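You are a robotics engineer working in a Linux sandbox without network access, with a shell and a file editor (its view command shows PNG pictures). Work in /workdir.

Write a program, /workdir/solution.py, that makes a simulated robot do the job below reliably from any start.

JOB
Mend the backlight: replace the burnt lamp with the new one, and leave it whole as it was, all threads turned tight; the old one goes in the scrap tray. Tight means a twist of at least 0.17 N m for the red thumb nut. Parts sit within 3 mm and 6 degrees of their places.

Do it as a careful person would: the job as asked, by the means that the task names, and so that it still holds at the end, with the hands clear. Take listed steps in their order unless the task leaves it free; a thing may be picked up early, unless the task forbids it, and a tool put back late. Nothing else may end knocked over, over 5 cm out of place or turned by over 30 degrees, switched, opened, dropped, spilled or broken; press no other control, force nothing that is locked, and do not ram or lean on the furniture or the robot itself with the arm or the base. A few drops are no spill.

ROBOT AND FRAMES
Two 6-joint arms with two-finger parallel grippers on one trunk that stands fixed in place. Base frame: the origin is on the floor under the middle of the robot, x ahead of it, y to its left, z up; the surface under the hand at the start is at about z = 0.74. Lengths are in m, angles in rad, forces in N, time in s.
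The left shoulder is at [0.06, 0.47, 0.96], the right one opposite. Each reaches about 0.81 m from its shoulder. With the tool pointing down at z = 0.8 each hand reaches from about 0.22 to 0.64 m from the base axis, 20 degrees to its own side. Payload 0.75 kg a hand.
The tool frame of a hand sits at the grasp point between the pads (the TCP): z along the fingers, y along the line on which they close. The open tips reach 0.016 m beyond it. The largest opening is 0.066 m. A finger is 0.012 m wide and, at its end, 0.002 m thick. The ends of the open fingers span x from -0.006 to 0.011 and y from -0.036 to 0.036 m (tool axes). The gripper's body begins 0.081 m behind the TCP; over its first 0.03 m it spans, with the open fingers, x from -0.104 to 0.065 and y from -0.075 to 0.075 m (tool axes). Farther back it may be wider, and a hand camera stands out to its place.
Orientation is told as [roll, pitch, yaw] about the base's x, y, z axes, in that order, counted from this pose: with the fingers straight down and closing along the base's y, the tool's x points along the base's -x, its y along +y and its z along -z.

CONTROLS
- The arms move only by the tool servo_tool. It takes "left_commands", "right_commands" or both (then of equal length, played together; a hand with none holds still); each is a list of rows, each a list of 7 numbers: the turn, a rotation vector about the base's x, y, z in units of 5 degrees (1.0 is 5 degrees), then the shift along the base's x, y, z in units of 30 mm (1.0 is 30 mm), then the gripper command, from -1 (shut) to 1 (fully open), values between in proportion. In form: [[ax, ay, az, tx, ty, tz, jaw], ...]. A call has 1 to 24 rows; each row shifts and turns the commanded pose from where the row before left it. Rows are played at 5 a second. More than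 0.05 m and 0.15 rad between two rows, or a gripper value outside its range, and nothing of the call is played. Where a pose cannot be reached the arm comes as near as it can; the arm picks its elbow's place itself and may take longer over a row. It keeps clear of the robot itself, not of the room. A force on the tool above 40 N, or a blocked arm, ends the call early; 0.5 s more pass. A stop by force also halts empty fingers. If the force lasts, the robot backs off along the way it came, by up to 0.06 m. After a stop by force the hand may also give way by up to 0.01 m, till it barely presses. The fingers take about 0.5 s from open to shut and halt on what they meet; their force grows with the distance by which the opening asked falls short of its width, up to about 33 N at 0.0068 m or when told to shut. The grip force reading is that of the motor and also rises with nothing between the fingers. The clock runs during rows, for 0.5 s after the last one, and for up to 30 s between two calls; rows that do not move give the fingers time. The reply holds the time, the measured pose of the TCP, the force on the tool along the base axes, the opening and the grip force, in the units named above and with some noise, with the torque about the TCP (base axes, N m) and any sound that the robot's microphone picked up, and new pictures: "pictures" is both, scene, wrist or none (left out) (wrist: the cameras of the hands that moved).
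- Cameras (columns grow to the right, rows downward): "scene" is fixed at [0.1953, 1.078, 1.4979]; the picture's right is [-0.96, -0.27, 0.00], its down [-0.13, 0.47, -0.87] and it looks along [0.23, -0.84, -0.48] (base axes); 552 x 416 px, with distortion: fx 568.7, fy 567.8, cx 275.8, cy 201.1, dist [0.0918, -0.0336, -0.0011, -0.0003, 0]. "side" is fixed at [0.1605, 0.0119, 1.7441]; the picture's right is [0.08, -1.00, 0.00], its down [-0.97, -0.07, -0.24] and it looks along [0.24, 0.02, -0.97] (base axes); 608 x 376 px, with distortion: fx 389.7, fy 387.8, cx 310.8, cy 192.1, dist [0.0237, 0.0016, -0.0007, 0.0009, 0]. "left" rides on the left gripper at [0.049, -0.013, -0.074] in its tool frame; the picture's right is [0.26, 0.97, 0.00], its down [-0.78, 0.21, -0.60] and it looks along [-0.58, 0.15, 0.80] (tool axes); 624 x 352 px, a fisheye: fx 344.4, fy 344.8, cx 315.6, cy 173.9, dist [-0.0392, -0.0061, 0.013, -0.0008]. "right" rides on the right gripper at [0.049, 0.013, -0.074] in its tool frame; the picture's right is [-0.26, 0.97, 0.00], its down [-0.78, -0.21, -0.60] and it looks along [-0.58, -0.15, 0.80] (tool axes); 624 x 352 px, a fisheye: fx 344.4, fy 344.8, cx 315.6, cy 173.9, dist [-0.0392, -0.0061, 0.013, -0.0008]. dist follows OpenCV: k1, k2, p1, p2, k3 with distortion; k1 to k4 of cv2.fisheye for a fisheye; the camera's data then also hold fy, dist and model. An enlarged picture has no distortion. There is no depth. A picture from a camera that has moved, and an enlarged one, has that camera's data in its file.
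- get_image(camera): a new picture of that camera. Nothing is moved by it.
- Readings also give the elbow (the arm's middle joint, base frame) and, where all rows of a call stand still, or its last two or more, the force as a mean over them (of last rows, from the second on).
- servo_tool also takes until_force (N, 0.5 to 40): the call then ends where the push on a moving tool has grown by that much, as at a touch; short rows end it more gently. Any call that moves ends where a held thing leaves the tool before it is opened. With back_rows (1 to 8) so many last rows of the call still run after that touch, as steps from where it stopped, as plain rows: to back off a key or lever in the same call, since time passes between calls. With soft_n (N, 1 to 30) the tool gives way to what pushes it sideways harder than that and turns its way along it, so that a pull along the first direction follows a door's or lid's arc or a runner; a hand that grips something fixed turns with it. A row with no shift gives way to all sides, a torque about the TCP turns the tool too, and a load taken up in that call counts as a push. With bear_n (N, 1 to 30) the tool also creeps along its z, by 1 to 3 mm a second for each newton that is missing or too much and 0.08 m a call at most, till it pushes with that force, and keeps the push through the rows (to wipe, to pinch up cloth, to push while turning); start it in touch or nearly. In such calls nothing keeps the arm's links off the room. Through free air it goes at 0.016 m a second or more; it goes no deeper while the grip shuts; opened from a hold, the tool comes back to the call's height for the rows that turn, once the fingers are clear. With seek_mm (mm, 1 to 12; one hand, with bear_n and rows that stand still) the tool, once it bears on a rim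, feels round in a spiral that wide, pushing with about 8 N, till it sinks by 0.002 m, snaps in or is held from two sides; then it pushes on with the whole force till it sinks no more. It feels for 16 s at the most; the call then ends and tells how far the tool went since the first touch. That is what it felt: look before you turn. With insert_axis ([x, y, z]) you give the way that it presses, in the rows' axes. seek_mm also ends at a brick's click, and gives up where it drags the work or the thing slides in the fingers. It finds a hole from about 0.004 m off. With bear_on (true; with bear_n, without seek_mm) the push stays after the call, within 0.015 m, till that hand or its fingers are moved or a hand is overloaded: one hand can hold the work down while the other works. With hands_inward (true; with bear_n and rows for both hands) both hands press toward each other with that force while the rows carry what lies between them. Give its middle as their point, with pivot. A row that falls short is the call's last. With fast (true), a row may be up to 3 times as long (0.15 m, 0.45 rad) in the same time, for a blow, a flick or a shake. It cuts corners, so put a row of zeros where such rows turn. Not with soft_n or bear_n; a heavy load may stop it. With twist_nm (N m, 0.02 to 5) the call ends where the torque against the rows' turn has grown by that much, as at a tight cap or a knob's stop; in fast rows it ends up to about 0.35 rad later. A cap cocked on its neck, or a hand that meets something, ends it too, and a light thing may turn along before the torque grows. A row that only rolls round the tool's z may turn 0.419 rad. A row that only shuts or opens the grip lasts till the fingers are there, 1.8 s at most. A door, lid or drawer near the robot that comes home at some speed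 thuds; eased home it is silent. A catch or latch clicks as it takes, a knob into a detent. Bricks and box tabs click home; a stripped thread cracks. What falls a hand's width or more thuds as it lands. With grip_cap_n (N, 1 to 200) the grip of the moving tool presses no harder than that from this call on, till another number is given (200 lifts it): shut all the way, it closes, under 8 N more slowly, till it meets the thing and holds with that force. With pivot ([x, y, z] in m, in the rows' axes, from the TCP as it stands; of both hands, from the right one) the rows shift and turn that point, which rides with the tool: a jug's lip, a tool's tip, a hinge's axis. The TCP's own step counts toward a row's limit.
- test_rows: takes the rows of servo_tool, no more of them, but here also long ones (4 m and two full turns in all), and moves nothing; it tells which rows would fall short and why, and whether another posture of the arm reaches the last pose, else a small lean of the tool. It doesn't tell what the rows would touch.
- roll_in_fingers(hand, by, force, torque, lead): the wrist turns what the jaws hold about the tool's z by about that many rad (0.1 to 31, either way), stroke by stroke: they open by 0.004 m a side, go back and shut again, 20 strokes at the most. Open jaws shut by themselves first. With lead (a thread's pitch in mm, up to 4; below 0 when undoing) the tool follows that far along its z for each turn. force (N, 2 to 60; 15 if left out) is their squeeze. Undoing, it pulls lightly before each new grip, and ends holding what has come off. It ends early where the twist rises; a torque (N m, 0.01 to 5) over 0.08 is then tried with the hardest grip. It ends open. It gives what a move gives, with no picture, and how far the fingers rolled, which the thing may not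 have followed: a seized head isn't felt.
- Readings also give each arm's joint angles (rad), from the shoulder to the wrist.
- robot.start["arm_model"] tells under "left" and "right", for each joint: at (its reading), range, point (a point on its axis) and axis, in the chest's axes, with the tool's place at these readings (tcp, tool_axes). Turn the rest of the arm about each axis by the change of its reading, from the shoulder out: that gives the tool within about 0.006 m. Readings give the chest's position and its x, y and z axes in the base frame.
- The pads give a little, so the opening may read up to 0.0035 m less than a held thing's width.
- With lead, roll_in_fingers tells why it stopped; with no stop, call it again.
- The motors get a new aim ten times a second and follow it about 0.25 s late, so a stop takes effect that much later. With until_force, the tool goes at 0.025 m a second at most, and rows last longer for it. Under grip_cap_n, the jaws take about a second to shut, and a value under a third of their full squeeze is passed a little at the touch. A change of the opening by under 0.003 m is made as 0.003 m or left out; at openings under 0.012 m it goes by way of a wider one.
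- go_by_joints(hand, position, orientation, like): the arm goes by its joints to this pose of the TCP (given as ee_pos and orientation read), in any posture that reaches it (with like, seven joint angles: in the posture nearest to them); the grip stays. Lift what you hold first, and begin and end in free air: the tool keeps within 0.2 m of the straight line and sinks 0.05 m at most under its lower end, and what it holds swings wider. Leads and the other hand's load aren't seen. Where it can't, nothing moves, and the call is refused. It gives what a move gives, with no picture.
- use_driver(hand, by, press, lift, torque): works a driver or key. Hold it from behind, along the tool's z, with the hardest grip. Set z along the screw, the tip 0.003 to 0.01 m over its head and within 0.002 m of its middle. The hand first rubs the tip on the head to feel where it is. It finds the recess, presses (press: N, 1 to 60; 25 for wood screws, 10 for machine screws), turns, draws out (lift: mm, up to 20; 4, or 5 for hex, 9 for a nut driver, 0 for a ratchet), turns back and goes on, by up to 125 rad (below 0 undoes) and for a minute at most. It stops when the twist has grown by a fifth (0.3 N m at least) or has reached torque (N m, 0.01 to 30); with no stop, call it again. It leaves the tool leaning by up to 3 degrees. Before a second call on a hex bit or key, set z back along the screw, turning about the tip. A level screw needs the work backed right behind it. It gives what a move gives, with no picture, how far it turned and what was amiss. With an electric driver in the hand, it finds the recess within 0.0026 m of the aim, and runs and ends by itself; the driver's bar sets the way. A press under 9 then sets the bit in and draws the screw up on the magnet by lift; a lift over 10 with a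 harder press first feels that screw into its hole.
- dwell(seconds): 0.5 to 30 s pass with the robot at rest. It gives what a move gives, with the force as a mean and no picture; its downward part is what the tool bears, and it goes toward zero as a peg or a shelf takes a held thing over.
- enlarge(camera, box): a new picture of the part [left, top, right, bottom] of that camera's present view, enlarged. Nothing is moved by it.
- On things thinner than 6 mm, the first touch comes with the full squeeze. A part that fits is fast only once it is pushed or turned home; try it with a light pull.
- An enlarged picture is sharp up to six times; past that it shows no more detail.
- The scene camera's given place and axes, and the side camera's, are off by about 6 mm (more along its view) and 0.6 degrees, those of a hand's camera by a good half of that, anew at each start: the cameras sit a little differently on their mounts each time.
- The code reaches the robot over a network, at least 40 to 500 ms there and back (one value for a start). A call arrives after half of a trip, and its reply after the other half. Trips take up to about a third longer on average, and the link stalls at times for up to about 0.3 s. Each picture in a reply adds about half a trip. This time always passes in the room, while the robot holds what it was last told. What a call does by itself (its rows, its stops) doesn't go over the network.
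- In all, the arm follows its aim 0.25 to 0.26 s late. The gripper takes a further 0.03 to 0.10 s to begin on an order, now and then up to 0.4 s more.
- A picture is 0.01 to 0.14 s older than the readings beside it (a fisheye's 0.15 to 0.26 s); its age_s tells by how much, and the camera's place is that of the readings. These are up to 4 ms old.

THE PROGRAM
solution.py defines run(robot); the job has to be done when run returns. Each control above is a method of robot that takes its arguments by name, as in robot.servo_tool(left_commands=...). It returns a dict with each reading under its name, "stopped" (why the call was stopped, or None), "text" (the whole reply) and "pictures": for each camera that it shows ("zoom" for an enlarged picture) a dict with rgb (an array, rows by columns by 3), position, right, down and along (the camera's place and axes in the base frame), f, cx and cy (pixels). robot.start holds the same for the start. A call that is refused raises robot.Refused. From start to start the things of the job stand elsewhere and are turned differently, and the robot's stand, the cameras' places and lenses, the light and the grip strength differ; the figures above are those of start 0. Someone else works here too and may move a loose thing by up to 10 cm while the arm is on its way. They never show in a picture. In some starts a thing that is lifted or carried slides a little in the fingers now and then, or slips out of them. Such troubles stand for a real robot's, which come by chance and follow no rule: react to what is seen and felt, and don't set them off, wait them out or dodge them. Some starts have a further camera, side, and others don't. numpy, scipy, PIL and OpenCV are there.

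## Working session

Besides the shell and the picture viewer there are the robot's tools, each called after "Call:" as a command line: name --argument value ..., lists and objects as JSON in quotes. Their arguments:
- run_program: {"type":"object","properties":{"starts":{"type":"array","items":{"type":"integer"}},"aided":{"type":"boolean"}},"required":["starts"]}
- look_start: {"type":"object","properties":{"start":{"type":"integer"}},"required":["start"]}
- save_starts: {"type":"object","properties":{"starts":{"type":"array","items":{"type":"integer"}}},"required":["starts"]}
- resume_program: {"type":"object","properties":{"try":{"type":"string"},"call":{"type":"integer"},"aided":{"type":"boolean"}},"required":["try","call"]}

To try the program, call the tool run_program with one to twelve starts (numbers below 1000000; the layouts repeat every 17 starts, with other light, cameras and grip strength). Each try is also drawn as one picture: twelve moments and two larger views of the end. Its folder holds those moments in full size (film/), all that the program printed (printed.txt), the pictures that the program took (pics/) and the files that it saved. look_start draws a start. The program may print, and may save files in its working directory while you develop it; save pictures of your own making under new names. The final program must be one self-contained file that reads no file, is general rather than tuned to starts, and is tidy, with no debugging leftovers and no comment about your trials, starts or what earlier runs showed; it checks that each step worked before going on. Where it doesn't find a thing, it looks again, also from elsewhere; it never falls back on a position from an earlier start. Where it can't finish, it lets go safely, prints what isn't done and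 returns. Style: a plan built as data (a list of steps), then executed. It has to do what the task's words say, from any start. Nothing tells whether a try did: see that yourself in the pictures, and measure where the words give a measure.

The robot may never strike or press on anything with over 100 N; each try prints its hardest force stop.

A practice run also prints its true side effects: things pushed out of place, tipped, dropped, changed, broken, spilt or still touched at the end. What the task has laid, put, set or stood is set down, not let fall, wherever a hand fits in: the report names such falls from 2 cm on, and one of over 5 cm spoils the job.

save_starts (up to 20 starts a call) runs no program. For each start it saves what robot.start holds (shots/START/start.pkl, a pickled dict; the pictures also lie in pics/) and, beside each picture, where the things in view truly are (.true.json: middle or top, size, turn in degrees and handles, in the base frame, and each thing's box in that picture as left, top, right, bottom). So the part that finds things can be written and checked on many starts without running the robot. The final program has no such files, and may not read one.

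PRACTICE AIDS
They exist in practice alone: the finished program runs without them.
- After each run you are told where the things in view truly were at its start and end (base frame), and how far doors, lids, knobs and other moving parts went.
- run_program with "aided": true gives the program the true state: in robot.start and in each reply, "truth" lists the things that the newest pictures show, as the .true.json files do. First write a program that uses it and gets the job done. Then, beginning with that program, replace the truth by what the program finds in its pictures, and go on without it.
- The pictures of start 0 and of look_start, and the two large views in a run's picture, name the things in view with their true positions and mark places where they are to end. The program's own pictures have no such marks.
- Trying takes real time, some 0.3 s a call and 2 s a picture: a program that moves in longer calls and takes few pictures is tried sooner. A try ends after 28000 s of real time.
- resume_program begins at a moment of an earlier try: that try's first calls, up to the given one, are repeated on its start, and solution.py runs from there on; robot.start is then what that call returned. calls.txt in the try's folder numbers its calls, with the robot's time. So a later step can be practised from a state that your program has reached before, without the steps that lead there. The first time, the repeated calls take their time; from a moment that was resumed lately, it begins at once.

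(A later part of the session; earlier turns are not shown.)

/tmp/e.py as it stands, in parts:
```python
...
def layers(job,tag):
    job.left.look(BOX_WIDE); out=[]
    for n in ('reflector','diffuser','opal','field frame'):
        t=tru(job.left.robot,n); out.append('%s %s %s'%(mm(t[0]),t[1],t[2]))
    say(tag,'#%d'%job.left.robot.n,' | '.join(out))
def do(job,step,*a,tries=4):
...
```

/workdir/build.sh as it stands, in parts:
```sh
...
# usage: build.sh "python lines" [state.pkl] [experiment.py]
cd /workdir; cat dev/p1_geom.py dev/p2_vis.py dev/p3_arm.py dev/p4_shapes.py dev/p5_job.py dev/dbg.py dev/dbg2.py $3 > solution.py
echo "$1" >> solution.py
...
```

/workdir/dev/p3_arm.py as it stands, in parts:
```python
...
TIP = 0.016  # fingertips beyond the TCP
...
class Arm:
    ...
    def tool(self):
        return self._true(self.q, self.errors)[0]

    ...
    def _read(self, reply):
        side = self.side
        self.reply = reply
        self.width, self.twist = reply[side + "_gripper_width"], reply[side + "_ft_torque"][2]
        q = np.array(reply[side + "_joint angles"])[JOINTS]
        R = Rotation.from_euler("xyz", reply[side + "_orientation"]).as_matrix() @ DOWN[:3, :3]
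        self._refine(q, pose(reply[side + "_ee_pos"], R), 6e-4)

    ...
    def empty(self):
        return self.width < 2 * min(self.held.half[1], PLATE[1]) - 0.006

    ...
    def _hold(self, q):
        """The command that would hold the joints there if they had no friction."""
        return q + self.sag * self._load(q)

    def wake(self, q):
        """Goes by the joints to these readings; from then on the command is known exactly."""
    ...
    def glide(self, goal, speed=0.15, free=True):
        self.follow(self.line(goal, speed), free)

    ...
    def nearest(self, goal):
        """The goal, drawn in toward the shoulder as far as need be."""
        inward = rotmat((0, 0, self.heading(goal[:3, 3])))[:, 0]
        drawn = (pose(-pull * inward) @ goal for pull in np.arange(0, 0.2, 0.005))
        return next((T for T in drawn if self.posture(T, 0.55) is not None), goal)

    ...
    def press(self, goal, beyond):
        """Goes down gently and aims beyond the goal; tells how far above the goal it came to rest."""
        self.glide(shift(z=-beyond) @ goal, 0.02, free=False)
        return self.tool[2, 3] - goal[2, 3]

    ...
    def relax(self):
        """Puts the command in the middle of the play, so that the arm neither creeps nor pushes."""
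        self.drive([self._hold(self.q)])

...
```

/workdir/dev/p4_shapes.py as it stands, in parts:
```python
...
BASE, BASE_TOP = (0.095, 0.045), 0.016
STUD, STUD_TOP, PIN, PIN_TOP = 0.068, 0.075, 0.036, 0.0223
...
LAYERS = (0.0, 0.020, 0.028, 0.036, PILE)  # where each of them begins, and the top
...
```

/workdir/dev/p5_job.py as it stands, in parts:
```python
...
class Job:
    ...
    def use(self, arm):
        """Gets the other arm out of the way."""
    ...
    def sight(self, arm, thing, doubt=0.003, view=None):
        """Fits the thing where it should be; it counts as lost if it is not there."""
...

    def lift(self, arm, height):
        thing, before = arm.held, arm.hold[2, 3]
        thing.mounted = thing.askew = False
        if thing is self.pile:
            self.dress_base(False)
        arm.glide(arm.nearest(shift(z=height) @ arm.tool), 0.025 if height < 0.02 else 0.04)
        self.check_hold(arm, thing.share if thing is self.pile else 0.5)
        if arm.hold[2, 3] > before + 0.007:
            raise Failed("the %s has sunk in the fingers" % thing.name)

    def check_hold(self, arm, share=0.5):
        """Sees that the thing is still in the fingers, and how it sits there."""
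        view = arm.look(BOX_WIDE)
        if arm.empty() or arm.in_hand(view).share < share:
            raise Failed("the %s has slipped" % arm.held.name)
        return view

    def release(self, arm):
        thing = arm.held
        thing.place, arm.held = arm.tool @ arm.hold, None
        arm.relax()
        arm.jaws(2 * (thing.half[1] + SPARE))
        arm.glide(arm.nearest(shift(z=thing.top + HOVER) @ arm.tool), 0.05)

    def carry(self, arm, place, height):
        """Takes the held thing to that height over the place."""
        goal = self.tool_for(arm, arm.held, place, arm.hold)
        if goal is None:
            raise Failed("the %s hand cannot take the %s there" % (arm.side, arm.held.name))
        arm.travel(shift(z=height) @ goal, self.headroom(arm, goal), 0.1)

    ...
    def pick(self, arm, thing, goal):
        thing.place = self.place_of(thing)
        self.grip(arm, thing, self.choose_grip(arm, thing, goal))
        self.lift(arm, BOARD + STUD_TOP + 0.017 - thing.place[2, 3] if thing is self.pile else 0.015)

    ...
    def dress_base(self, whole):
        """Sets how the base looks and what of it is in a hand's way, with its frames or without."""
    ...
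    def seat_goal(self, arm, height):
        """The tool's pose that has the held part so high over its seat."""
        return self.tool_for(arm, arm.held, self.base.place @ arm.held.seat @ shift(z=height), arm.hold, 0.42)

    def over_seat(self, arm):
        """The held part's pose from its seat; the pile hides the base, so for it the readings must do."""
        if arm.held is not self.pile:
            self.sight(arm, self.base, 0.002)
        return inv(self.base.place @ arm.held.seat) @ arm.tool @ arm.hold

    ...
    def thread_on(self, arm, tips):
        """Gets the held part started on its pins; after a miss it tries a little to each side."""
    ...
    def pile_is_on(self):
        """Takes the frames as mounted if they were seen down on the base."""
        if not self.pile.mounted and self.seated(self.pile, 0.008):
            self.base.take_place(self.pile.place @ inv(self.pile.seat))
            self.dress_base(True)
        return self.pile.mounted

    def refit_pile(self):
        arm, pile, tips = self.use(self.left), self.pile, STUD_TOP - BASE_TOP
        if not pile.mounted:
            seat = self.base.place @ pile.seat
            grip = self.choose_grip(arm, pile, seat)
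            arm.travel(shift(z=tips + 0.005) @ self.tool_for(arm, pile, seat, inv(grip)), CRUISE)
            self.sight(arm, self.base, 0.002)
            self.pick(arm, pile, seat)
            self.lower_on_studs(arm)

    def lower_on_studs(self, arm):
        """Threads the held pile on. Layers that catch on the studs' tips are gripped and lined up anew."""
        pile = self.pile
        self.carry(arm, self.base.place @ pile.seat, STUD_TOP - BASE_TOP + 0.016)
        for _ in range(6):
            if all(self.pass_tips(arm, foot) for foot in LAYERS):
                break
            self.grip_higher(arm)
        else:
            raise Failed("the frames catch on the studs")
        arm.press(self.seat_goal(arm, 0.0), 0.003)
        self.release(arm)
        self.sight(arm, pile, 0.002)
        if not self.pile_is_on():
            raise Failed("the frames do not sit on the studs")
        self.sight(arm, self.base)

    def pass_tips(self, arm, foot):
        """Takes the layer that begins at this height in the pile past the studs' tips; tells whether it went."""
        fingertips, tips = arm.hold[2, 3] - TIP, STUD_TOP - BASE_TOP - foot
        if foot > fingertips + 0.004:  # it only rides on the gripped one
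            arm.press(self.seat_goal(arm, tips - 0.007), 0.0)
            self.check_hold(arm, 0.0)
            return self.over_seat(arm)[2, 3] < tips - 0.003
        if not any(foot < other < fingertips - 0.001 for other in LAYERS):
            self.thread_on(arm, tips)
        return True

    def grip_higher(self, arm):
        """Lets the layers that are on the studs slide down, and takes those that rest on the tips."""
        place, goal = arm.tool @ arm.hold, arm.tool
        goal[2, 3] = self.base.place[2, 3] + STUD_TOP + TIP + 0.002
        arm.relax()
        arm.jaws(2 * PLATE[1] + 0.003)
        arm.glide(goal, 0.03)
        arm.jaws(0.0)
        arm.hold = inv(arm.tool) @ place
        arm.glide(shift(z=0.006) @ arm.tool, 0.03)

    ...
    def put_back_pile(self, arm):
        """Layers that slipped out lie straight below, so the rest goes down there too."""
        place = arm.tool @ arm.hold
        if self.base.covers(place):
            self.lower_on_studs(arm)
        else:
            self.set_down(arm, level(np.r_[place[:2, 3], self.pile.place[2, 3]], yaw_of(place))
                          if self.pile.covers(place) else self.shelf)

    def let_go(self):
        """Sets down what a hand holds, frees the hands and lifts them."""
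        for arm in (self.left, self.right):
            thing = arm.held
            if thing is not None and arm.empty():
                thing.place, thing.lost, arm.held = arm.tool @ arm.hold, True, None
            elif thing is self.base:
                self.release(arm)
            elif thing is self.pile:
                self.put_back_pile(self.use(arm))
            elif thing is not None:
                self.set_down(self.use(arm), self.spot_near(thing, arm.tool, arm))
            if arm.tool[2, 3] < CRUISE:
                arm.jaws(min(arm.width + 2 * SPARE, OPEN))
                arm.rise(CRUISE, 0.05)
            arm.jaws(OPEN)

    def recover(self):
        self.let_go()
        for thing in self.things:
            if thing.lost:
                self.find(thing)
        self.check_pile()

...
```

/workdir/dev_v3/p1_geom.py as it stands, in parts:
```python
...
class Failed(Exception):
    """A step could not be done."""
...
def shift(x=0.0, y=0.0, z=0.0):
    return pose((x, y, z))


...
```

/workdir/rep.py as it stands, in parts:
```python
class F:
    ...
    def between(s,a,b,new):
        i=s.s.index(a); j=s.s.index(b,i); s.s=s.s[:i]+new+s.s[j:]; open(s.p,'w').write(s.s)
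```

View /tmp/m.png

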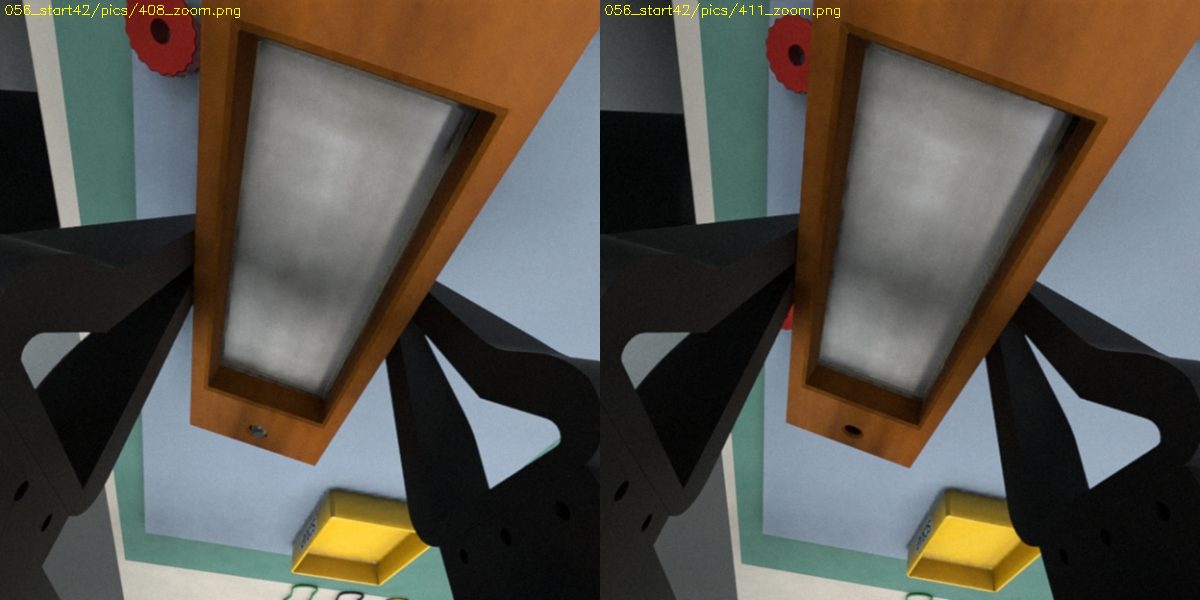

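```bash
cd /workdir; python3 - <<'E'
exec(open('/workdir/rep.py').read())
f=F('p5_job.py')
f.between("    def lift(self, arm, height):","        self.check_hold(arm, thing.share if",'''    def lift(self, arm, height):
        """Lifts the gripped thing; along the studs it goes in short stages, since it may jam there."""
        thing, start, before = arm.held, arm.tool, arm.hold[2, 3]
        stages = np.arange(0.015, height - 0.01, 0.015) if thing.mounted else ()
        thing.mounted = thing.askew = False
        if thing is self.pile:
            self.dress_base(False)
        for rise in stages:
            arm.glide(shift(z=rise) @ start, 0.04)
            if arm.tool[2, 3] < start[2, 3] + rise - 0.01:
                raise Failed("the %s has jammed" % thing.name)
        arm.glide(arm.nearest(shift(z=height) @ start), 0.025 if height < 0.02 else 0.04)
''')
f('''            self.pick(arm, pile, seat)
            self.lower_on_studs(arm)
''','''            self.pick(arm, pile, seat)
            self.carry(arm, seat, tips + 0.016)
            self.lower_on_studs(arm)
''')
f.between("    def lower_on_studs(self, arm):","    def grip_higher(self, arm):",'''    def lower_on_studs(self, arm):
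        """Threads the held pile on. Layers that catch on the studs' tips are gripped and lined up anew."""
        for _ in range(6):
            if all(self.pass_tips(arm, foot) for foot in LAYERS):
                arm.press(self.seat_goal(arm, 0.0), 0.003)
                break
            self.grip_higher(arm)
            if arm.empty():
                break
        else:
            raise Failed("the frames catch on the studs")
        self.release(arm)
        self.pile.place = self.base.place @ self.pile.seat
        self.sight(arm, self.pile, 0.002)
        if not self.pile_is_on():
            raise Failed("the frames do not sit on the studs")
        self.sight(arm, self.base)

    def pass_tips(self, arm, foot):
        """Takes the layer that begins at this height in the pile past the studs' tips; tells whether it went."""
        tips = STUD_TOP - BASE_TOP - foot
        if self.over_seat(arm)[2, 3] < tips - 0.003:
            return True
        if foot < arm.hold[2, 3] - TIP + 0.004:  # no layer under it is gripped
            self.thread_on(arm, tips)
            return True
        arm.press(self.seat_goal(arm, tips - 0.007), 0.0)
        self.check_hold(arm, 0.0)
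        return self.over_seat(arm)[2, 3] < tips - 0.003

''')
f('''        """Layers that slipped out lie straight below, so the rest goes down there too."""
        place = arm.tool @ arm.hold
''','''        """Layers that slipped out lie straight below, so the rest goes down there too."""
        if arm.adrift:
            arm.wake(arm.q)
        arm.relax()
        self.check_hold(arm, 0.0)
        place = arm.tool @ arm.hold
''')
f("self.put_back_pile(self.use(arm))","self.put_back_pile(arm)")
E
grep -n "def refit_pile" -A12 dev/p5_job.py
cat > dev/e28.py <<'E'
def experiment(job):
    arm=job.left; now=arm.robot.r.start; arm._read(now); job.right._read(now); arm.command=arm._hold(arm.q); arm.adrift=True; arm.still=False
    try: job.recover(); layers(job,'put back')
    except Failed as e: layers(job,'failed %s'%e)
    do(job,Job.take_off_pile,tries=2); layers(job,'off')
    do(job,Job.refit_pile,tries=2); layers(job,'on')
E
cat dev/drop.py dev/pilex.py dev/e28.py > /tmp/e.py; ./build.sh "VERBOSE=2" runs/054_start42/state_355.pkl /tmp/e.py; python3 dev/mock.py 0 2 0
```

```text
540:    def refit_pile(self):
541-        arm, pile, tips = self.use(self.left), self.pile, STUD_TOP - BASE_TOP
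542-        if not pile.mounted:
543-            seat = self.base.place @ pile.seat
544-            grip = self.choose_grip(arm, pile, seat)
545-            arm.travel(shift(z=tips + 0.005) @ self.tool_for(arm, pile, seat, inv(grip)), CRUISE)
546-            self.sight(arm, self.base, 0.002)
547-            self.pick(arm, pile, seat)
548-            self.carry(arm, seat, tips + 0.016)
549-            self.lower_on_studs(arm)
550-
551-    def lower_on_studs(self, arm):
552-        """Threads the held pile on. Layers that catch on the studs' tips are gripped and lined up anew."""
resume at call 355
== 0 OK 732
== 1 OK 711
```

```bash
cd /workdir && ls && ls dev && cat dev/e28.py && cat dev/pilex.py && cat build.sh
```

```text
__pycache__
build.sh
dev
dev_v1
dev_v2
dev_v3
mont.py
pics
rep.py
runs
shots
solution.py
start0
summ.py
view
a1.py
a10.py
a11.py
a12.py
a13.py
a14.py
a15.py
a16.py
a17.py
a18.py
a19.py
a2.py
a20.py
a21.py
a22.py
a23.py
a24.py
a25.py
a26.py
a27.py
a28.py
a29.py
a3.py
a4.py
a5.py
a6.py
a7.py
a8.py
a9.py
base0.py
cal.py
dbg.py
dbg2.py
drop.py
e1.py
e10.py
e11.py
e12.py
e13.py
e14.py
e15.py
e16.py
e17.py
e18.py
e19.py
e2.py
e20.py
e21.py
e22.py
e23.py
e24.py
e25.py
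e26.py
e27.py
e28.py
e3.py
e4.py
e5.py
e6.py
e7.py
e8.py
e9.py
fallback_v1.py
final_v2.py
final_v3.py
kin0.py
lib.py
mock.py
p1_geom.py
p2_vis.py
p3_arm.old
p3_arm.py
p4_shapes.py
p5_job.py
pilex.py
plot.py
replay.py
vis0.py
def experiment(job):
    arm=job.left; now=arm.robot.r.start; arm._read(now); job.right._read(now); arm.command=arm._hold(arm.q); arm.adrift=True; arm.still=False
    try: job.recover(); layers(job,'put back')
    except Failed as e: layers(job,'failed %s'%e)
    do(job,Job.take_off_pile,tries=2); layers(job,'off')
    do(job,Job.refit_pile,tries=2); layers(job,'on')

def layers(job,tag):
    job.left.look(BOX_WIDE); out=[]
    for n in ('reflector','diffuser','opal','field frame'):
        t=tru(job.left.robot,n); out.append('%s %s %s'%(mm(t[0]),t[1],t[2]))
    say(tag,'#%d'%job.left.robot.n,' | '.join(out))
def do(job,step,*a,tries=4):
    robot=job.left.robot; print('== #%d'%robot.n,step.__name__)
    for k in range(tries):
        try:
            if k: job.recover()
            step(job,*a); return True
        except Exception as e:
            print('  !! #%d'%robot.n,repr(e)[:300],'at',[(f.name,f.lineno) for f in traceback.extract_tb(sys.exc_info()[2])][1:])
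            say('!!','#%d'%robot.n,str(e)[:110])
            if FITS: draw(FITS[-1],'fail_%d'%robot.n)
    say('GAVE UP'); return False
HIGH=[]
_grip=Job.grip
def _g(s,arm,thing,grip):
    if thing is s.pile and HIGH:
        h=HIGH.pop(); _grip(s,arm,thing,shift(z=h)@grip); arm.hold=shift(z=-h)@arm.hold
    else: _grip(s,arm,thing,grip)
Job.grip=_g
def shear(job,h,dx,yaw=0):
    """moves the layers above h along the pile"""
    arm,pile=job.left,job.pile
    grip=shift(z=h)@job.choose_grip(arm,pile,pile.place); _grip(job,arm,pile,grip)
    T=arm.tool; arm.glide(shift(z=0.006)@T,0.03); goal=pose(pile.place[:3,0]*dx)@T
    arm.glide(shift(z=0.006)@goal,0.03); arm.settle(shift(z=0.006)@goal,0.0006); arm.press(goal,0.003); job.release(arm); job.sight(arm,pile)
#!/bin/bash
# usage: build.sh "python lines" [state.pkl] [experiment.py]
cd /workdir; cat dev/p1_geom.py dev/p2_vis.py dev/p3_arm.py dev/p4_shapes.py dev/p5_job.py dev/dbg.py dev/dbg2.py $3 > solution.py
echo "$1" >> solution.py
if [ -n "$2" ]; then echo "STATE='$(base64 -w0 $2)'" >> solution.py; python3 -c "import pickle;print('resume at call',pickle.load(open('$2','rb'))['n'])"; fi
python3 -m py_compile solution.py
```

```bash
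cd /workdir && cat dev/p5_job.py
```

```text
# ---------------------------------------------------------------- the job

CRUISE, HOVER = BOARD + 0.125, 0.05  # the TCP's height between places; how far it stops over a thing to look
FINGERTIPS = DOWN @ shift(-PAD, 0, -TIP)  # the tool, from an upright frame between its fingertips
LOOKOUTS = [(0.43, -0.10), (0.43, 0.22), (0.43, -0.28), (0.43, 0.02), (0.52, 0.12), (0.52, -0.14),
            (0.43, 0.40), (0.33, 0.10), (0.33, -0.15), (0.52, 0.34)]
FLOORS = [BOARD, BOARD + 0.025, BOARD + 0.06]  # about where a fallen part may lie
STUDIES = [(0.28, 0.0, 0.0), (0.22, -0.8, 0.0), (0.22, 1.4, 0.15), (0.20, 0.3, -0.15)]  # distance, yaw, pitch
THREAD = 0.006  # how far a nut rises till it is free
TIGHT = 0.28  # N m as read: the 0.17 asked for, the wrist's friction and a margin


class Job:
    def __init__(self, robot):
        self.left, self.right = Arm(robot, "left"), Arm(robot, "right")
        self.base = Thing("backlight", whole_outline, brown, BASE, PILE_TOP, 0.024, patch=PLATE)
        self.rails = Thing("rails", rails_outline, wooden, RAILS, RAIL_TOP,
                           patch=(RAILS[0], 0.005), offsets=(-RAILS[1], RAILS[1]))
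        self.tray = Thing("scrap tray", tray_outline, yellow, TRAY, TRAY_TOP)
        self.new = Thing("new lamp", new_outline, bright, LAMP, LAMP_TOP, seat=shift(z=BASE_TOP))
        self.burnt = Thing("burnt lamp", burnt_outline, brown, LAMP, LAMP_TOP, seat=shift(z=BASE_TOP))
        self.pile = Thing("pile of frames", pile_outline, brown, PLATE, PILE, 0.005, seat=shift(z=BASE_TOP))
        self.near_nut, self.far_nut = (Thing("thumb nut", nut_outline, red, NUT, NUT_TOP, 0.0045, seat=shift(x, 0, PILE_TOP))
                                       for x in (-STUD, STUD))
        self.dress_base(True)
        self.rails.blocks = [(shift(y=y), (RAILS[0], 0.004), RAIL_TOP) for y in self.rails.offsets]
        self.tray.blocks = framed(TRAY, np.subtract(TRAY, 0.004), TRAY_FLOOR, TRAY_TOP)
        self.pile.blocks = framed(PLATE, WINDOW, PILE - 0.012, PILE)
        self.pile.slides, self.burnt.share = (0.0, 0.01, 0.02, 0.03, 0.04), 0.55
        self.things = [self.base, self.rails, self.tray, self.new, self.burnt, self.pile, self.near_nut, self.far_nut]
        for part in (self.burnt, self.near_nut, self.far_nut):
            part.mounted = True
        self.active, self.home, self.home_errors, self.work, self.shelf = None, None, None, None, None
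        self.reserved, self.blocked = [], []  # bodies for places to be kept free, and for places found taken

    # -- what lies where

    def loose(self, apart_from=None):
        held = (self.left.held, self.right.held, apart_from)
        return [t for t in self.things if t.place is not None and not (t.mounted or t.lost or t in held)]

    def place_of(self, thing):
        return self.base.place @ thing.seat if thing.mounted else thing.place

    def bodies(self, apart_from=None):
        return [body for thing in self.loose(apart_from) for body in thing.bodies(thing.place)] + self.blocked

    def board(self):
        """An upright frame at the board's middle, its y toward the rails."""
        rails = self.rails.level() @ turn(z=np.pi * (np.cos(yaw_of(self.rails.place)) < 0))
        return level(np.r_[apply(rails, (0, BOARD_SHIFT, 0))[:2], BOARD], yaw_of(rails))

    def spot(self, thing, cost, yaws=(0, np.pi / 4, np.pi / 2, -np.pi / 4), bodies=None, ample=0.025):
        """The place on the board that best joins room for the thing with a low cost."""
        board, best = self.board(), (np.inf, None)
        grid = np.dstack(np.meshgrid(np.arange(-0.15, 0.071, 0.005), np.arange(-0.33, 0.331, 0.005))).reshape(-1, 2)
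        points = grid @ board[:2, :2].T + board[:2, 3]
        bodies = self.bodies(thing) + self.reserved if bodies is None else bodies
        for yaw in yaws:
            margin = (BOARD_HALF - np.abs(grid) - np.abs(rotmat((0, 0, yaw - yaw_of(board)))[:2, :2]) @ thing.half).min(1)
            space = np.minimum(room(thing, points, yaw, bodies), margin + 0.01)
            score = cost(points) - 6 * np.minimum(space, ample) - 20 * np.minimum(space, 0.008)
            if score.min() < best[0]:
                best = score.min(), level(np.r_[points[score.argmin()], BOARD], yaw)
        return best[1]

    @staticmethod
    def strain(arm, points, limit):
        """A cost for points that lie farther from the shoulder than the limit, or too near it."""
        reach = np.linalg.norm(points - arm.points[1][:2] - arm.errors[6:8], axis=1)
        return 8 * np.maximum(reach - limit, 0) + 8 * np.maximum(0.3 - reach, 0)

    def spot_near(self, thing, place, arm):
        return self.spot(thing, lambda points: np.linalg.norm(points - place[:2, 3], axis=1) / 3 + self.strain(arm, points, 0.53))

    def spot_between(self, thing, bodies):
        """A place that both hands reach."""
        return self.spot(thing, lambda points: sum(self.strain(arm, points, 0.562) for arm in (self.left, self.right)),
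                         bodies=bodies)

    # -- looking

    def use(self, arm):
        """Gets the other arm out of the way."""
        other = self.right if arm is self.left else self.left
        if self.active is not arm:
            self.park(other)
            self.active = arm
        if arm.adrift:
            arm.rise(CRUISE + 0.03)
            arm.wake(arm.q)
        return arm

    def park(self, arm):
        side = np.sign(arm.points[1][1])
        goal = shift(0.31, side * 0.30, 1.06) @ DOWN
        if arm.adrift and arm.tool[2, 3] > CRUISE:
            arm.wake(arm.posture(goal))
        else:
            arm.travel(goal, CRUISE, 0.2)

    def nearer(self, point):
        return min((self.left, self.right), key=lambda arm: arm.reach(point))

    def find(self, thing):
        """Looks for the thing from one lookout after another, first round its last place."""
        lookouts = [(np.r_[point, BOARD], 0.0) for point in LOOKOUTS]
        if thing.place is not None:
            lookouts.sort(key=lambda lookout: norm(lookout[0] - thing.place[:3, 3]))
            lookouts[:0] = [(np.r_[thing.place[:2, 3], BOARD], yaw) for yaw in (0.0, 1.6, -2.4)]
        elif thing is self.rails:
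            lookouts.sort(key=lambda lookout: abs(lookout[0][1] - self.base.place[1, 3] - 0.2))
        fallen = thing.lost and thing.seat is not None
        thing.askew = fallen and not thing.round
        for point, yaw in lookouts:
            view = self.view_of(self.nearer(point), point, 0.3 if fallen else 0.42, yaw)
            places = [] if view is None else thing.search(view, FLOORS, 0.012) if fallen else thing.search(view, [BOARD], 0.002)
            if fallen and thing.round:  # the two nuts look alike
                places.sort(key=lambda place: norm((place - thing.place)[:2, 3]))
            if any((self.confirm_fallen if fallen else self.confirm)(thing, place) for place in places):
                return
        raise Failed("the %s is nowhere to be seen" % thing.name)

    def view_of(self, arm, point, distance, yaw, pitch=0.0, box=BOX_WIDE):
        """A picture of the point from that side, or None where the hand cannot get there."""
        goal = arm.overlook(point, distance, yaw, pitch)
        if goal is None:
            return None
        self.use(arm).travel(goal, CRUISE + 0.02, 0.2)
        if not arm.knows_seat and distance < 0.3:
            arm.learn_seat()
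        return arm.look(box)

    def close_view(self, thing, place, yaw):
        arm = self.left if thing is self.base else self.nearer(place[:3, 3])
        distance = 0.36 if thing is self.rails else max(0.12 + 1.5 * thing.half[0], 0.2)
        return self.view_of(arm, place[:3, 3], distance, arm.heading(place[:3, 3]) + yaw)

    def confirm(self, thing, place):
        """Takes a closer look at what seems to be the thing, standing free on the board."""
        view = None if any(other.covers(place) for other in self.loose(thing)) else self.close_view(thing, place, 0.0)
        fit = view and thing.fit(view, thing.fit(view, place, 0.012, 0.006).place, 0.002)
        if fit is None or not fit.good(thing.share):
            return False
        thing.take_place(fit.place)
        return True

    def confirm_fallen(self, thing, place):
        """Looks at a part from two sides, since it may lie on anything and at a slant."""
        doubt, seen = spread(0.008, 0.015, 0.15 * thing.askew, 0.08 * thing.askew), []
        for view in filter(None, (self.close_view(thing, place, yaw) for yaw in (0.0, 2.2, -2.2, 1.1, -1.1))):
            fit = view.fit(thing.outline, view.fit(thing.outline, place, doubt, thing.rough).place, doubt / 4, thing.rough)
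            seen.append(fit.good(thing.share))
            if seen[-1]:
                back, place = adjoint(inv(fit.seen)), fit.place
                doubt = back @ fit.left @ back.T + spread(0.001, 0.001, 0.02 * thing.askew, 0.01 * thing.askew)
            if sum(seen) == 2 or seen == [False, False]:
                break
        twins = [self.place_of(other) for other in self.things if other.name == thing.name and not other.lost]
        if not any(seen) or any(norm((twin - place)[:2, 3]) < 0.012 for twin in twins):
            return False
        thing.take_place(place)
        thing.askew = thing.askew and tilt_of(place) > 0.06
        if not thing.askew and place[2, 3] < BOARD + 0.003:
            thing.place = thing.level(BOARD)
        return True

    def sight(self, arm, thing, doubt=0.003, view=None):
        """Fits the thing where it should be; it counts as lost if it is not there."""
        view = view or arm.look()
        fit = thing.fit(view, thing.place, doubt, 0.0003 if thing.round else 0.002)
        if not fit.good(0.8):
            fit = thing.fit(view, thing.fit(view, thing.place, 0.01, 0.003).place, 0.002)
        if not fit.good(thing.share - 0.08):
            thing.lost = True
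            raise Failed("the %s is not where it was" % thing.name)
        thing.take_place(fit.place)
        return view

    def study(self, arm, thing, studies, doubt=0.0):
        """Calibrates the arm by looking at a thing that stands level on the board."""
        thing.place = thing.level(BOARD)
        point = apply(thing.place, (0, 0, thing.top / 2))
        for distance, yaw, pitch in studies:
            view = self.view_of(arm, point, distance, arm.heading(point) + yaw, pitch, BOX_NEAR)
            if view is not None:
                fit = view.fit(thing.outline, thing.place, spread(doubt, 0, 0, 5 * doubt))
                if not fit.good(0.65, 40):
                    thing.lost = True
                    arm.loosen()
                    raise Failed("the %s is not where it was" % thing.name)
                arm.learn(view.slopes, fit)

    # -- gripping and carrying

    def tool_for(self, arm, thing, place, hold, bend=0.55):
        """The tool's pose that puts the held thing there with little roll of the wrist, or None."""
        goals, centring = [place @ turn(z=spin) @ inv(hold) for spin in thing.spins], 0.5 if thing.round else 2.0
        rolls = [(abs(q[5] - arm.q[5]) + centring * abs(q[5]), n)
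                 for n, q in enumerate(arm.posture(goal, bend) for goal in goals) if q is not None]
        return goals[min(rolls)[1]] if rolls else None

    def grip_room(self, thing, grip):
        place, tips = thing.stance(), thing.stance() @ grip @ inv(FINGERTIPS)
        bodies = [] if thing.mounted else self.bodies(thing)
        return finger_room(thing, tips[None, :2, 3], yaw_of(tips), bodies, place[2, 3])[0]

    def choose_grip(self, arm, thing, goal):
        """The most upright hold that reaches the thing and the goal, as the tool's pose in the thing's frame."""
        for lean in (0, 0.09, 0.18, 0.27):
            options = []
            for x, spin in itertools.product(thing.holds, thing.spins):
                grip = shift(x, 0, thing.grip + 0.006 * lean) @ turn(z=spin) @ turn(y=-lean) @ FINGERTIPS
                q = arm.posture(thing.stance() @ grip, 0.85)
                if q is not None and self.tool_for(arm, thing, goal, inv(grip), 0.85) is not None:
                    space = min(self.grip_room(thing, grip), 0.0 if thing.half == LAMP else 0.015)
                    options.append((abs(q[5]) - 300 * space + 15 * abs(x), len(options), grip))
            if options:
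                return min(options)[2]
        raise OutOfReach("the %s is out of the %s hand's reach" % (thing.name, arm.side))

    def headroom(self, arm, goal):
        """A height for the TCP that clears all things near its way to the goal."""
        way = np.linspace(arm.tool[:2, 3], goal[:2, 3], 20)
        tops = [top for body, half, top in self.bodies() if gaps(way, 0, (0, 0), body, half).min() < 0.1]
        return max(tops, default=BOARD) + 0.042

    def locate(self, arm, thing, doubt):
        if thing.mounted:
            self.sight(arm, self.base, doubt)
            thing.place = self.base.place @ thing.seat
        else:
            self.sight(arm, thing, doubt)

    def hover(self, arm, thing, grip):
        self.use(arm).travel(shift(z=thing.top + HOVER) @ thing.stance() @ grip, CRUISE)
        self.locate(arm, thing, 0.005)

    def grip(self, arm, thing, grip):
        """Comes down on the thing in two stages, looking at it from each, and shuts the fingers."""
        self.hover(arm, thing, grip)
        arm.jaws(2 * (thing.half[1] + SPARE + np.clip(self.grip_room(thing, grip), -SPARE / 2, 0)))
        arm.glide(arm.nearest(shift(z=thing.top - thing.grip + 0.012) @ thing.stance() @ grip), 0.06)
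        self.locate(arm, thing, 0.002)
        goal = thing.stance() @ grip
        arm.settle(arm.nearest(shift(z=arm.tool[2, 3] - goal[2, 3]) @ goal), 0.002, 0.01, 5)
        arm.glide(goal, 0.04)
        arm.settle(goal, 0.001, tries=6)
        self.shut(arm, thing, grip)

    def shut(self, arm, thing, grip):
        arm.relax()
        arm.jaws(0.0)
        if abs(arm.width - 2 * min(thing.half[1], PLATE[1]) + 0.001) > 0.004:
            raise Failed("the fingers missed the %s" % thing.name)
        along = (inv(arm.tool) @ thing.place)[:3, 3] - inv(grip)[:3, 3]
        arm.held, arm.hold = thing, pose(along * [1, 0, 1]) @ inv(grip)

    def lift(self, arm, height):
        """Lifts the gripped thing; along the studs it goes in short stages, since it may jam there."""
        thing, start, before = arm.held, arm.tool, arm.hold[2, 3]
        stages = np.arange(0.015, height - 0.01, 0.015) if thing.mounted else ()
        thing.mounted = thing.askew = False
        if thing is self.pile:
            self.dress_base(False)
        for rise in stages:
            arm.glide(shift(z=rise) @ start, 0.04)
            if arm.tool[2, 3] < start[2, 3] + rise - 0.01:
                raise Failed("the %s has jammed" % thing.name)
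        arm.glide(arm.nearest(shift(z=height) @ start), 0.025 if height < 0.02 else 0.04)
        self.check_hold(arm, thing.share if thing is self.pile else 0.5)
        if arm.hold[2, 3] > before + 0.007:
< truncated lines 275-379 >
...      self.release(arm)
            self.sight(arm, self.base, 0.004)
        raise Failed("the backlight does not stay where it is put")

    def draw_near(self):
        self.slide_backlight(self.work, 0.006)
        self.left.loosen()
        self.study(self.left, self.base, STUDIES[1:])

    def push_back(self):
        self.left.errors = self.home_errors
        self.slide_backlight(self.home, 0.002)

    def nut_height(self, nut, guess, view=None):
        """Sights the backlight and the nut on it; tells how far the nut stands over the frame."""
        view = self.sight(self.left, self.base, 0.002, view)
        view.doubt = spread(1e-5, 1e-5, 1e-5, 1e-5)
        fit = nut.fit(view, self.base.place @ nut.seat @ shift(z=guess), 0.0002)
        if not fit.good(0.6):
            raise Failed("the thumb nut is not to be seen on its stud")
        return (inv(self.base.place @ nut.seat) @ fit.place)[2, 3]

    def round_nut(self, nut, height):
        """The tool's pose, as it is rolled now, with its axis on the stud and the fingers round the nut."""
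        point = apply(self.base.place @ nut.seat, (0, 0, height + nut.grip + TIP))
        return level(point, yaw_of(self.left.tool @ DOWN)) @ DOWN

    def straddle(self, nut, roll):
        arm, point = self.use(self.left), apply(self.base.place @ nut.seat, (0, 0, 0.055))
        arm.travel(level(point, arm.heading(point) + roll) @ DOWN, CRUISE)
        arm.jaws(2 * (NUT[1] + SPARE))
        height = self.nut_height(nut, THREAD / 2)
        arm.settle(self.round_nut(nut, height + 0.02), 0.0015, 0.004)
        arm.glide(self.round_nut(nut, height), 0.04)
        return self.nut_height(nut, height)

    def pinch(self, nut, height):
        self.left.settle(self.round_nut(nut, height), 0.001)
        self.left.jaws(0.0)
        if abs(self.left.width - 2 * NUT[1] + 0.001) > 0.0025:
            raise Failed("the fingers missed the thumb nut")

    def stroke(self, nut, height, roll):
        """Turns the nut by one swing of the wrist and swings back; tells the nut's new height."""
        arm = self.left
        self.pinch(nut, height)
        arm.roll(roll)
        arm.jaws(2 * (NUT[1] + SPARE))
        arm.roll(-roll)
        return self.nut_height(nut, height + 0.0003 * roll)

    def take_off_nut(self, nut):
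        arm = self.left
        if nut.mounted:
            height = self.straddle(nut, -SWING)
            heights = [height]
            while sum(height > THREAD - 0.001 for height in heights) < 3:
                if len(heights) > 14:
                    raise Failed("the thumb nut does not come off")
                heights.append(self.stroke(nut, heights[-1], SWING))
            nut.place = level(apply(self.base.place @ nut.seat, (0, 0, THREAD)), yaw_of(arm.tool @ DOWN))
            grip = shift(z=nut.grip) @ FINGERTIPS
            arm.settle(nut.place @ grip, 0.0008)
            self.shut(arm, nut, grip)
            self.lift(arm, 0.015)
        else:
            self.bring(nut, self.spot_near(nut, nut.place, arm), arm)
        self.set_down(arm, self.spot_near(nut, nut.place, arm))

    def dress_base(self, whole):
        """Sets how the base looks and what of it is in a hand's way, with its frames or without."""
        base, self.pile.mounted = self.base, whole
        base.outline, base.colour, base.patch, base.top = (
            (whole_outline, brown, PLATE, PILE_TOP) if whole else (base_edges, dark, BASE, BASE_TOP))
        stud = (NUT, PILE_TOP + THREAD + NUT_TOP) if whole else ((0.003, 0.003), STUD_TOP)
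        base.blocks = [(shift(), BASE, BASE_TOP), (shift(-STUD), *stud), (shift(STUD), *stud)]
        base.blocks += framed(PLATE, WINDOW, PILE_TOP - 0.012, PILE_TOP) if whole else []

    def take_off_pile(self):
        if self.pile.mounted:
            self.pick(self.left, self.pile, self.shelf)
            self.set_down(self.left, self.shelf)
            self.check_pile()

    def check_pile(self):
        if not self.pile_is_on() and (self.pile.askew or not -0.005 < self.pile.place[2, 3] - BOARD < RAIL_TOP + 0.005):
            raise Failed("the frames have fallen apart")

    def scrap_lamp(self):
        arm = self.nearer(self.tray.place[:3, 3])
        self.bring(self.burnt, self.tray.level(BOARD + TRAY_FLOOR), arm)
        self.carry(arm, self.tray.level(BOARD), 0.07)
        self.sight(arm, self.tray, 0.005, self.check_hold(arm))
        self.set_down(arm, self.tray.level(BOARD + TRAY_FLOOR))
        if not self.tray.covers(self.burnt.place):
            raise Failed("the burnt lamp is not in the tray")

    def seat_goal(self, arm, height):
        """The tool's pose that has the held part so high over its seat."""
        return self.tool_for(arm, arm.held, self.base.place @ arm.held.seat @ shift(z=height), arm.hold, 0.42)

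    def over_seat(self, arm):
        """The held part's pose from its seat; the pile hides the base, so for it the readings must do."""
        if arm.held is not self.pile:
            self.sight(arm, self.base, 0.002)
        return inv(self.base.place @ arm.held.seat) @ arm.tool @ arm.hold

    def dip(self, arm, tips, hover, aside=(0, 0, 0)):
        """Lines the held part up over pins whose tips stand so high above its seat, and lowers it on them."""
        thing = arm.held
        for _ in range(2):
            if thing is self.pile:
                self.check_hold(arm, 0.0)
            else:
                self.sight(arm, self.base, 0.002, self.check_hold(arm))
            goal = self.seat_goal(arm, tips) @ pose(aside)
            arm.aim(goal, hover)
        arm.dip(goal[2, 3] - (0.009 if thing is self.pile else 0.007))

    def thread_on(self, arm, tips):
        """Gets the held part started on its pins; after a miss it tries a little to each side."""
        enough = tips - (0.0045 if arm.held is self.pile else 0.003)
        sheared = [(2, 0), (-2, 0), (3, 0), (-3, 0)] if arm.held is self.pile else []
        for x, y in [(0, 0), (0, 0), (1, 0), (-1, 0)] + sheared + [(0, 1), (0, -1)]:
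            self.dip(arm, tips, 0.005, (0.0015 * x, 0.0015 * y, 0))
            height = self.over_seat(arm)[2, 3]
            if height < enough - 0.0005:
                return
            if arm.held.round and height > tips + 0.001:
                self.gauge_nut(arm)
            arm.wiggle()
            if self.over_seat(arm)[2, 3] < enough:
                return
            arm.glide(shift(z=0.007) @ arm.tool, 0.03)
        raise Failed("the %s does not go on" % arm.held.name)

    def fit_lamp(self):
        arm, lamp = self.left, self.new
        self.bring(lamp, self.base.place @ lamp.seat, arm)
        self.carry(arm, self.base.place @ lamp.seat, 0.075)
        self.sight(arm, self.base, 0.003, self.check_hold(arm))
        self.carry(arm, self.base.place @ lamp.seat, 0.014)
        self.thread_on(arm, PIN_TOP - BASE_TOP)
        arm.press(self.seat_goal(arm, 0.0), 0.003)
        self.release(arm)
        self.sight(arm, lamp, 0.002, self.sight(arm, self.base))
        lamp.mounted = self.seated(lamp, 0.002)
        if not lamp.mounted:
            raise Failed("the new lamp does not sit on its pins")

    def seated(self, part, within):
        miss = inv(self.base.place @ part.seat) @ part.place
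        return norm(miss[:2, 3]) < within and abs(miss[2, 3]) < min(within, 0.004) and abs(wrap(yaw_of(miss), np.pi)) < 0.04

    def pile_is_on(self):
        """Takes the frames as mounted if they were seen down on the base."""
        if not self.pile.mounted and self.seated(self.pile, 0.008):
            self.base.take_place(self.pile.place @ inv(self.pile.seat))
            self.dress_base(True)
        return self.pile.mounted

    def refit_pile(self):
        arm, pile, tips = self.use(self.left), self.pile, STUD_TOP - BASE_TOP
        if not pile.mounted:
            seat = self.base.place @ pile.seat
            grip = self.choose_grip(arm, pile, seat)
            arm.travel(shift(z=tips + 0.005) @ self.tool_for(arm, pile, seat, inv(grip)), CRUISE)
            self.sight(arm, self.base, 0.002)
            self.pick(arm, pile, seat)
            self.carry(arm, seat, tips + 0.016)
            self.lower_on_studs(arm)

    def lower_on_studs(self, arm):
        """Threads the held pile on. Layers that catch on the studs' tips are gripped and lined up anew."""
        for _ in range(6):
            if all(self.pass_tips(arm, foot) for foot in LAYERS):
                arm.press(self.seat_goal(arm, 0.0), 0.003)
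                break
            self.grip_higher(arm)
            if arm.empty():
                break
        else:
            raise Failed("the frames catch on the studs")
        self.release(arm)
        self.pile.place = self.base.place @ self.pile.seat
        self.sight(arm, self.pile, 0.002)
        if not self.pile_is_on():
            raise Failed("the frames do not sit on the studs")
        self.sight(arm, self.base)

    def pass_tips(self, arm, foot):
        """Takes the layer that begins at this height in the pile past the studs' tips; tells whether it went."""
        tips = STUD_TOP - BASE_TOP - foot
        if self.over_seat(arm)[2, 3] < tips - 0.003:
            return True
        if foot < arm.hold[2, 3] - TIP + 0.004:  # no layer under it is gripped
            self.thread_on(arm, tips)
            return True
        arm.press(self.seat_goal(arm, tips - 0.007), 0.0)
        self.check_hold(arm, 0.0)
        return self.over_seat(arm)[2, 3] < tips - 0.003

    def grip_higher(self, arm):
        """Lets the layers that are on the studs slide down, and takes those that rest on the tips."""
        place, goal = arm.tool @ arm.hold, arm.tool
        goal[2, 3] = self.base.place[2, 3] + STUD_TOP + TIP + 0.002
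        arm.relax()
        arm.jaws(2 * PLATE[1] + 0.003)
        arm.glide(goal, 0.03)
        arm.jaws(0.0)
        arm.hold = inv(arm.tool) @ place
        arm.glide(shift(z=0.006) @ arm.tool, 0.03)

    def gauge_nut(self, arm):
        """While the held nut rests on its stud's tip, the picture tells how deep it sits in the fingers."""
        view, seat = self.sight(arm, self.base, 0.002), self.base.place @ arm.held.seat
        rest = inv(seat) @ arm.tool @ arm.hold
        rest[2, 3], view.doubt = STUD_TOP - PILE_TOP, spread(1e-5, 1e-5, 1e-5, 1e-5)
        fit = arm.held.fit(view, seat @ rest, 0.003, 1e-5)
        if fit.good(0.6):
            arm.hold = pose((inv(arm.tool) @ fit.place)[:3, 3], arm.hold)

    def put_on_nut(self, nut):
        arm, tip = self.left, STUD_TOP - PILE_TOP
        self.bring(nut, self.base.place @ nut.seat, arm)
        self.carry(arm, self.base.place @ nut.seat, tip + 0.014)
        self.dip(arm, tip, 0.008, (0, 0.007, 0))
        self.gauge_nut(arm)
        arm.glide(shift(z=0.006) @ arm.tool, 0.03)
        self.thread_on(arm, tip)
        self.release(arm)
        if abs(self.nut_height(nut, THREAD) - THREAD) > 0.002:
            raise Failed("the thumb nut does not sit on its stud")
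        nut.mounted = True

    def tighten(self, nut):
        arm, height = self.left, self.straddle(nut, SWING)
        for number in range(14):
            if height > 0.002:
                height = self.stroke(nut, height, -SWING)
                continue
            self.pinch(nut, height)
            tight = arm.wind(-SWING, TIGHT - 0.015 * max(number - 9, 0))
            arm.relax()
            arm.jaws(2 * (NUT[1] + SPARE))
            if tight:
                return arm.rise(CRUISE)
            arm.roll(SWING)
            height = self.nut_height(nut, height)
        raise Failed("the thumb nut does not get tight")

    def clear_hands(self):
        for arm in (self.left, self.right):
            arm.jaws(OPEN)
            self.park(arm)

    # -- troubles

    def put_back_pile(self, arm):
        """Layers that slipped out lie straight below, so the rest goes down there too."""
        if arm.adrift:
            arm.wake(arm.q)
        arm.relax()
        self.check_hold(arm, 0.0)
        place = arm.tool @ arm.hold
        if self.base.covers(place):
            self.lower_on_studs(arm)
        else:
            self.set_down(arm, level(np.r_[place[:2, 3], self.pile.place[2, 3]], yaw_of(place))
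                          if self.pile.covers(place) else self.shelf)

    def let_go(self):
        """Sets down what a hand holds, frees the hands and lifts them."""
        for arm in (self.left, self.right):
            thing = arm.held
            if thing is not None and arm.empty():
                thing.place, thing.lost, arm.held = arm.tool @ arm.hold, True, None
            elif thing is self.base:
                self.release(arm)
            elif thing is self.pile:
                self.put_back_pile(arm)
            elif thing is not None:
                self.set_down(self.use(arm), self.spot_near(thing, arm.tool, arm))
            if arm.tool[2, 3] < CRUISE:
                arm.jaws(min(arm.width + 2 * SPARE, OPEN))
                arm.rise(CRUISE, 0.05)
            arm.jaws(OPEN)

    def recover(self):
        self.let_go()
        for thing in self.things:
            if thing.lost:
                self.find(thing)
        self.check_pile()

    def attempt(self, what, step, names):
        """Does a step; after a trouble it puts things in order and tries the step again."""
        for number in range(8):
            try:
                if number:
                    self.recover()
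                step(self, *(getattr(self, name) for name in names))
                return True
            except Exception as trouble:
                print("%s: %s" % (what, trouble))
        return False


PLAN = [
    ("find the backlight", Job.find_backlight),
    ("calibrate the arms", Job.calibrate),
    ("find the other things", Job.find_the_rest),
    ("lay out the work", Job.lay_out),
    ("lay the new lamp ready", Job.lay_lamp_ready),
    ("draw the backlight within easy reach", Job.draw_near),
    ("take off the near thumb nut", Job.take_off_nut, "near_nut"),
    ("take off the far thumb nut", Job.take_off_nut, "far_nut"),
    ("lift the frames off the studs", Job.take_off_pile),
    ("put the burnt lamp in the scrap tray", Job.scrap_lamp),
    ("set the new lamp on its pins", Job.fit_lamp),
    ("put the frames back on the studs", Job.refit_pile),
    ("put the near thumb nut on its stud", Job.put_on_nut, "near_nut"),
    ("screw it down tight", Job.tighten, "near_nut"),
    ("put the far thumb nut on its stud", Job.put_on_nut, "far_nut"),
    ("screw it down tight", Job.tighten, "far_nut"),
    ("slide the backlight back to its place", Job.push_back),
    ("clear the hands", Job.clear_hands),
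]


def run(robot):
    job = Job(robot)
    for number, (what, step, *names) in enumerate(PLAN):
        if not job.attempt(what, step, names):
            job.attempt("let go", Job.let_go, ())
            print("Not done:", "; ".join(entry[0] for entry in PLAN[number:]))
            return
    print("The backlight is mended.")
```

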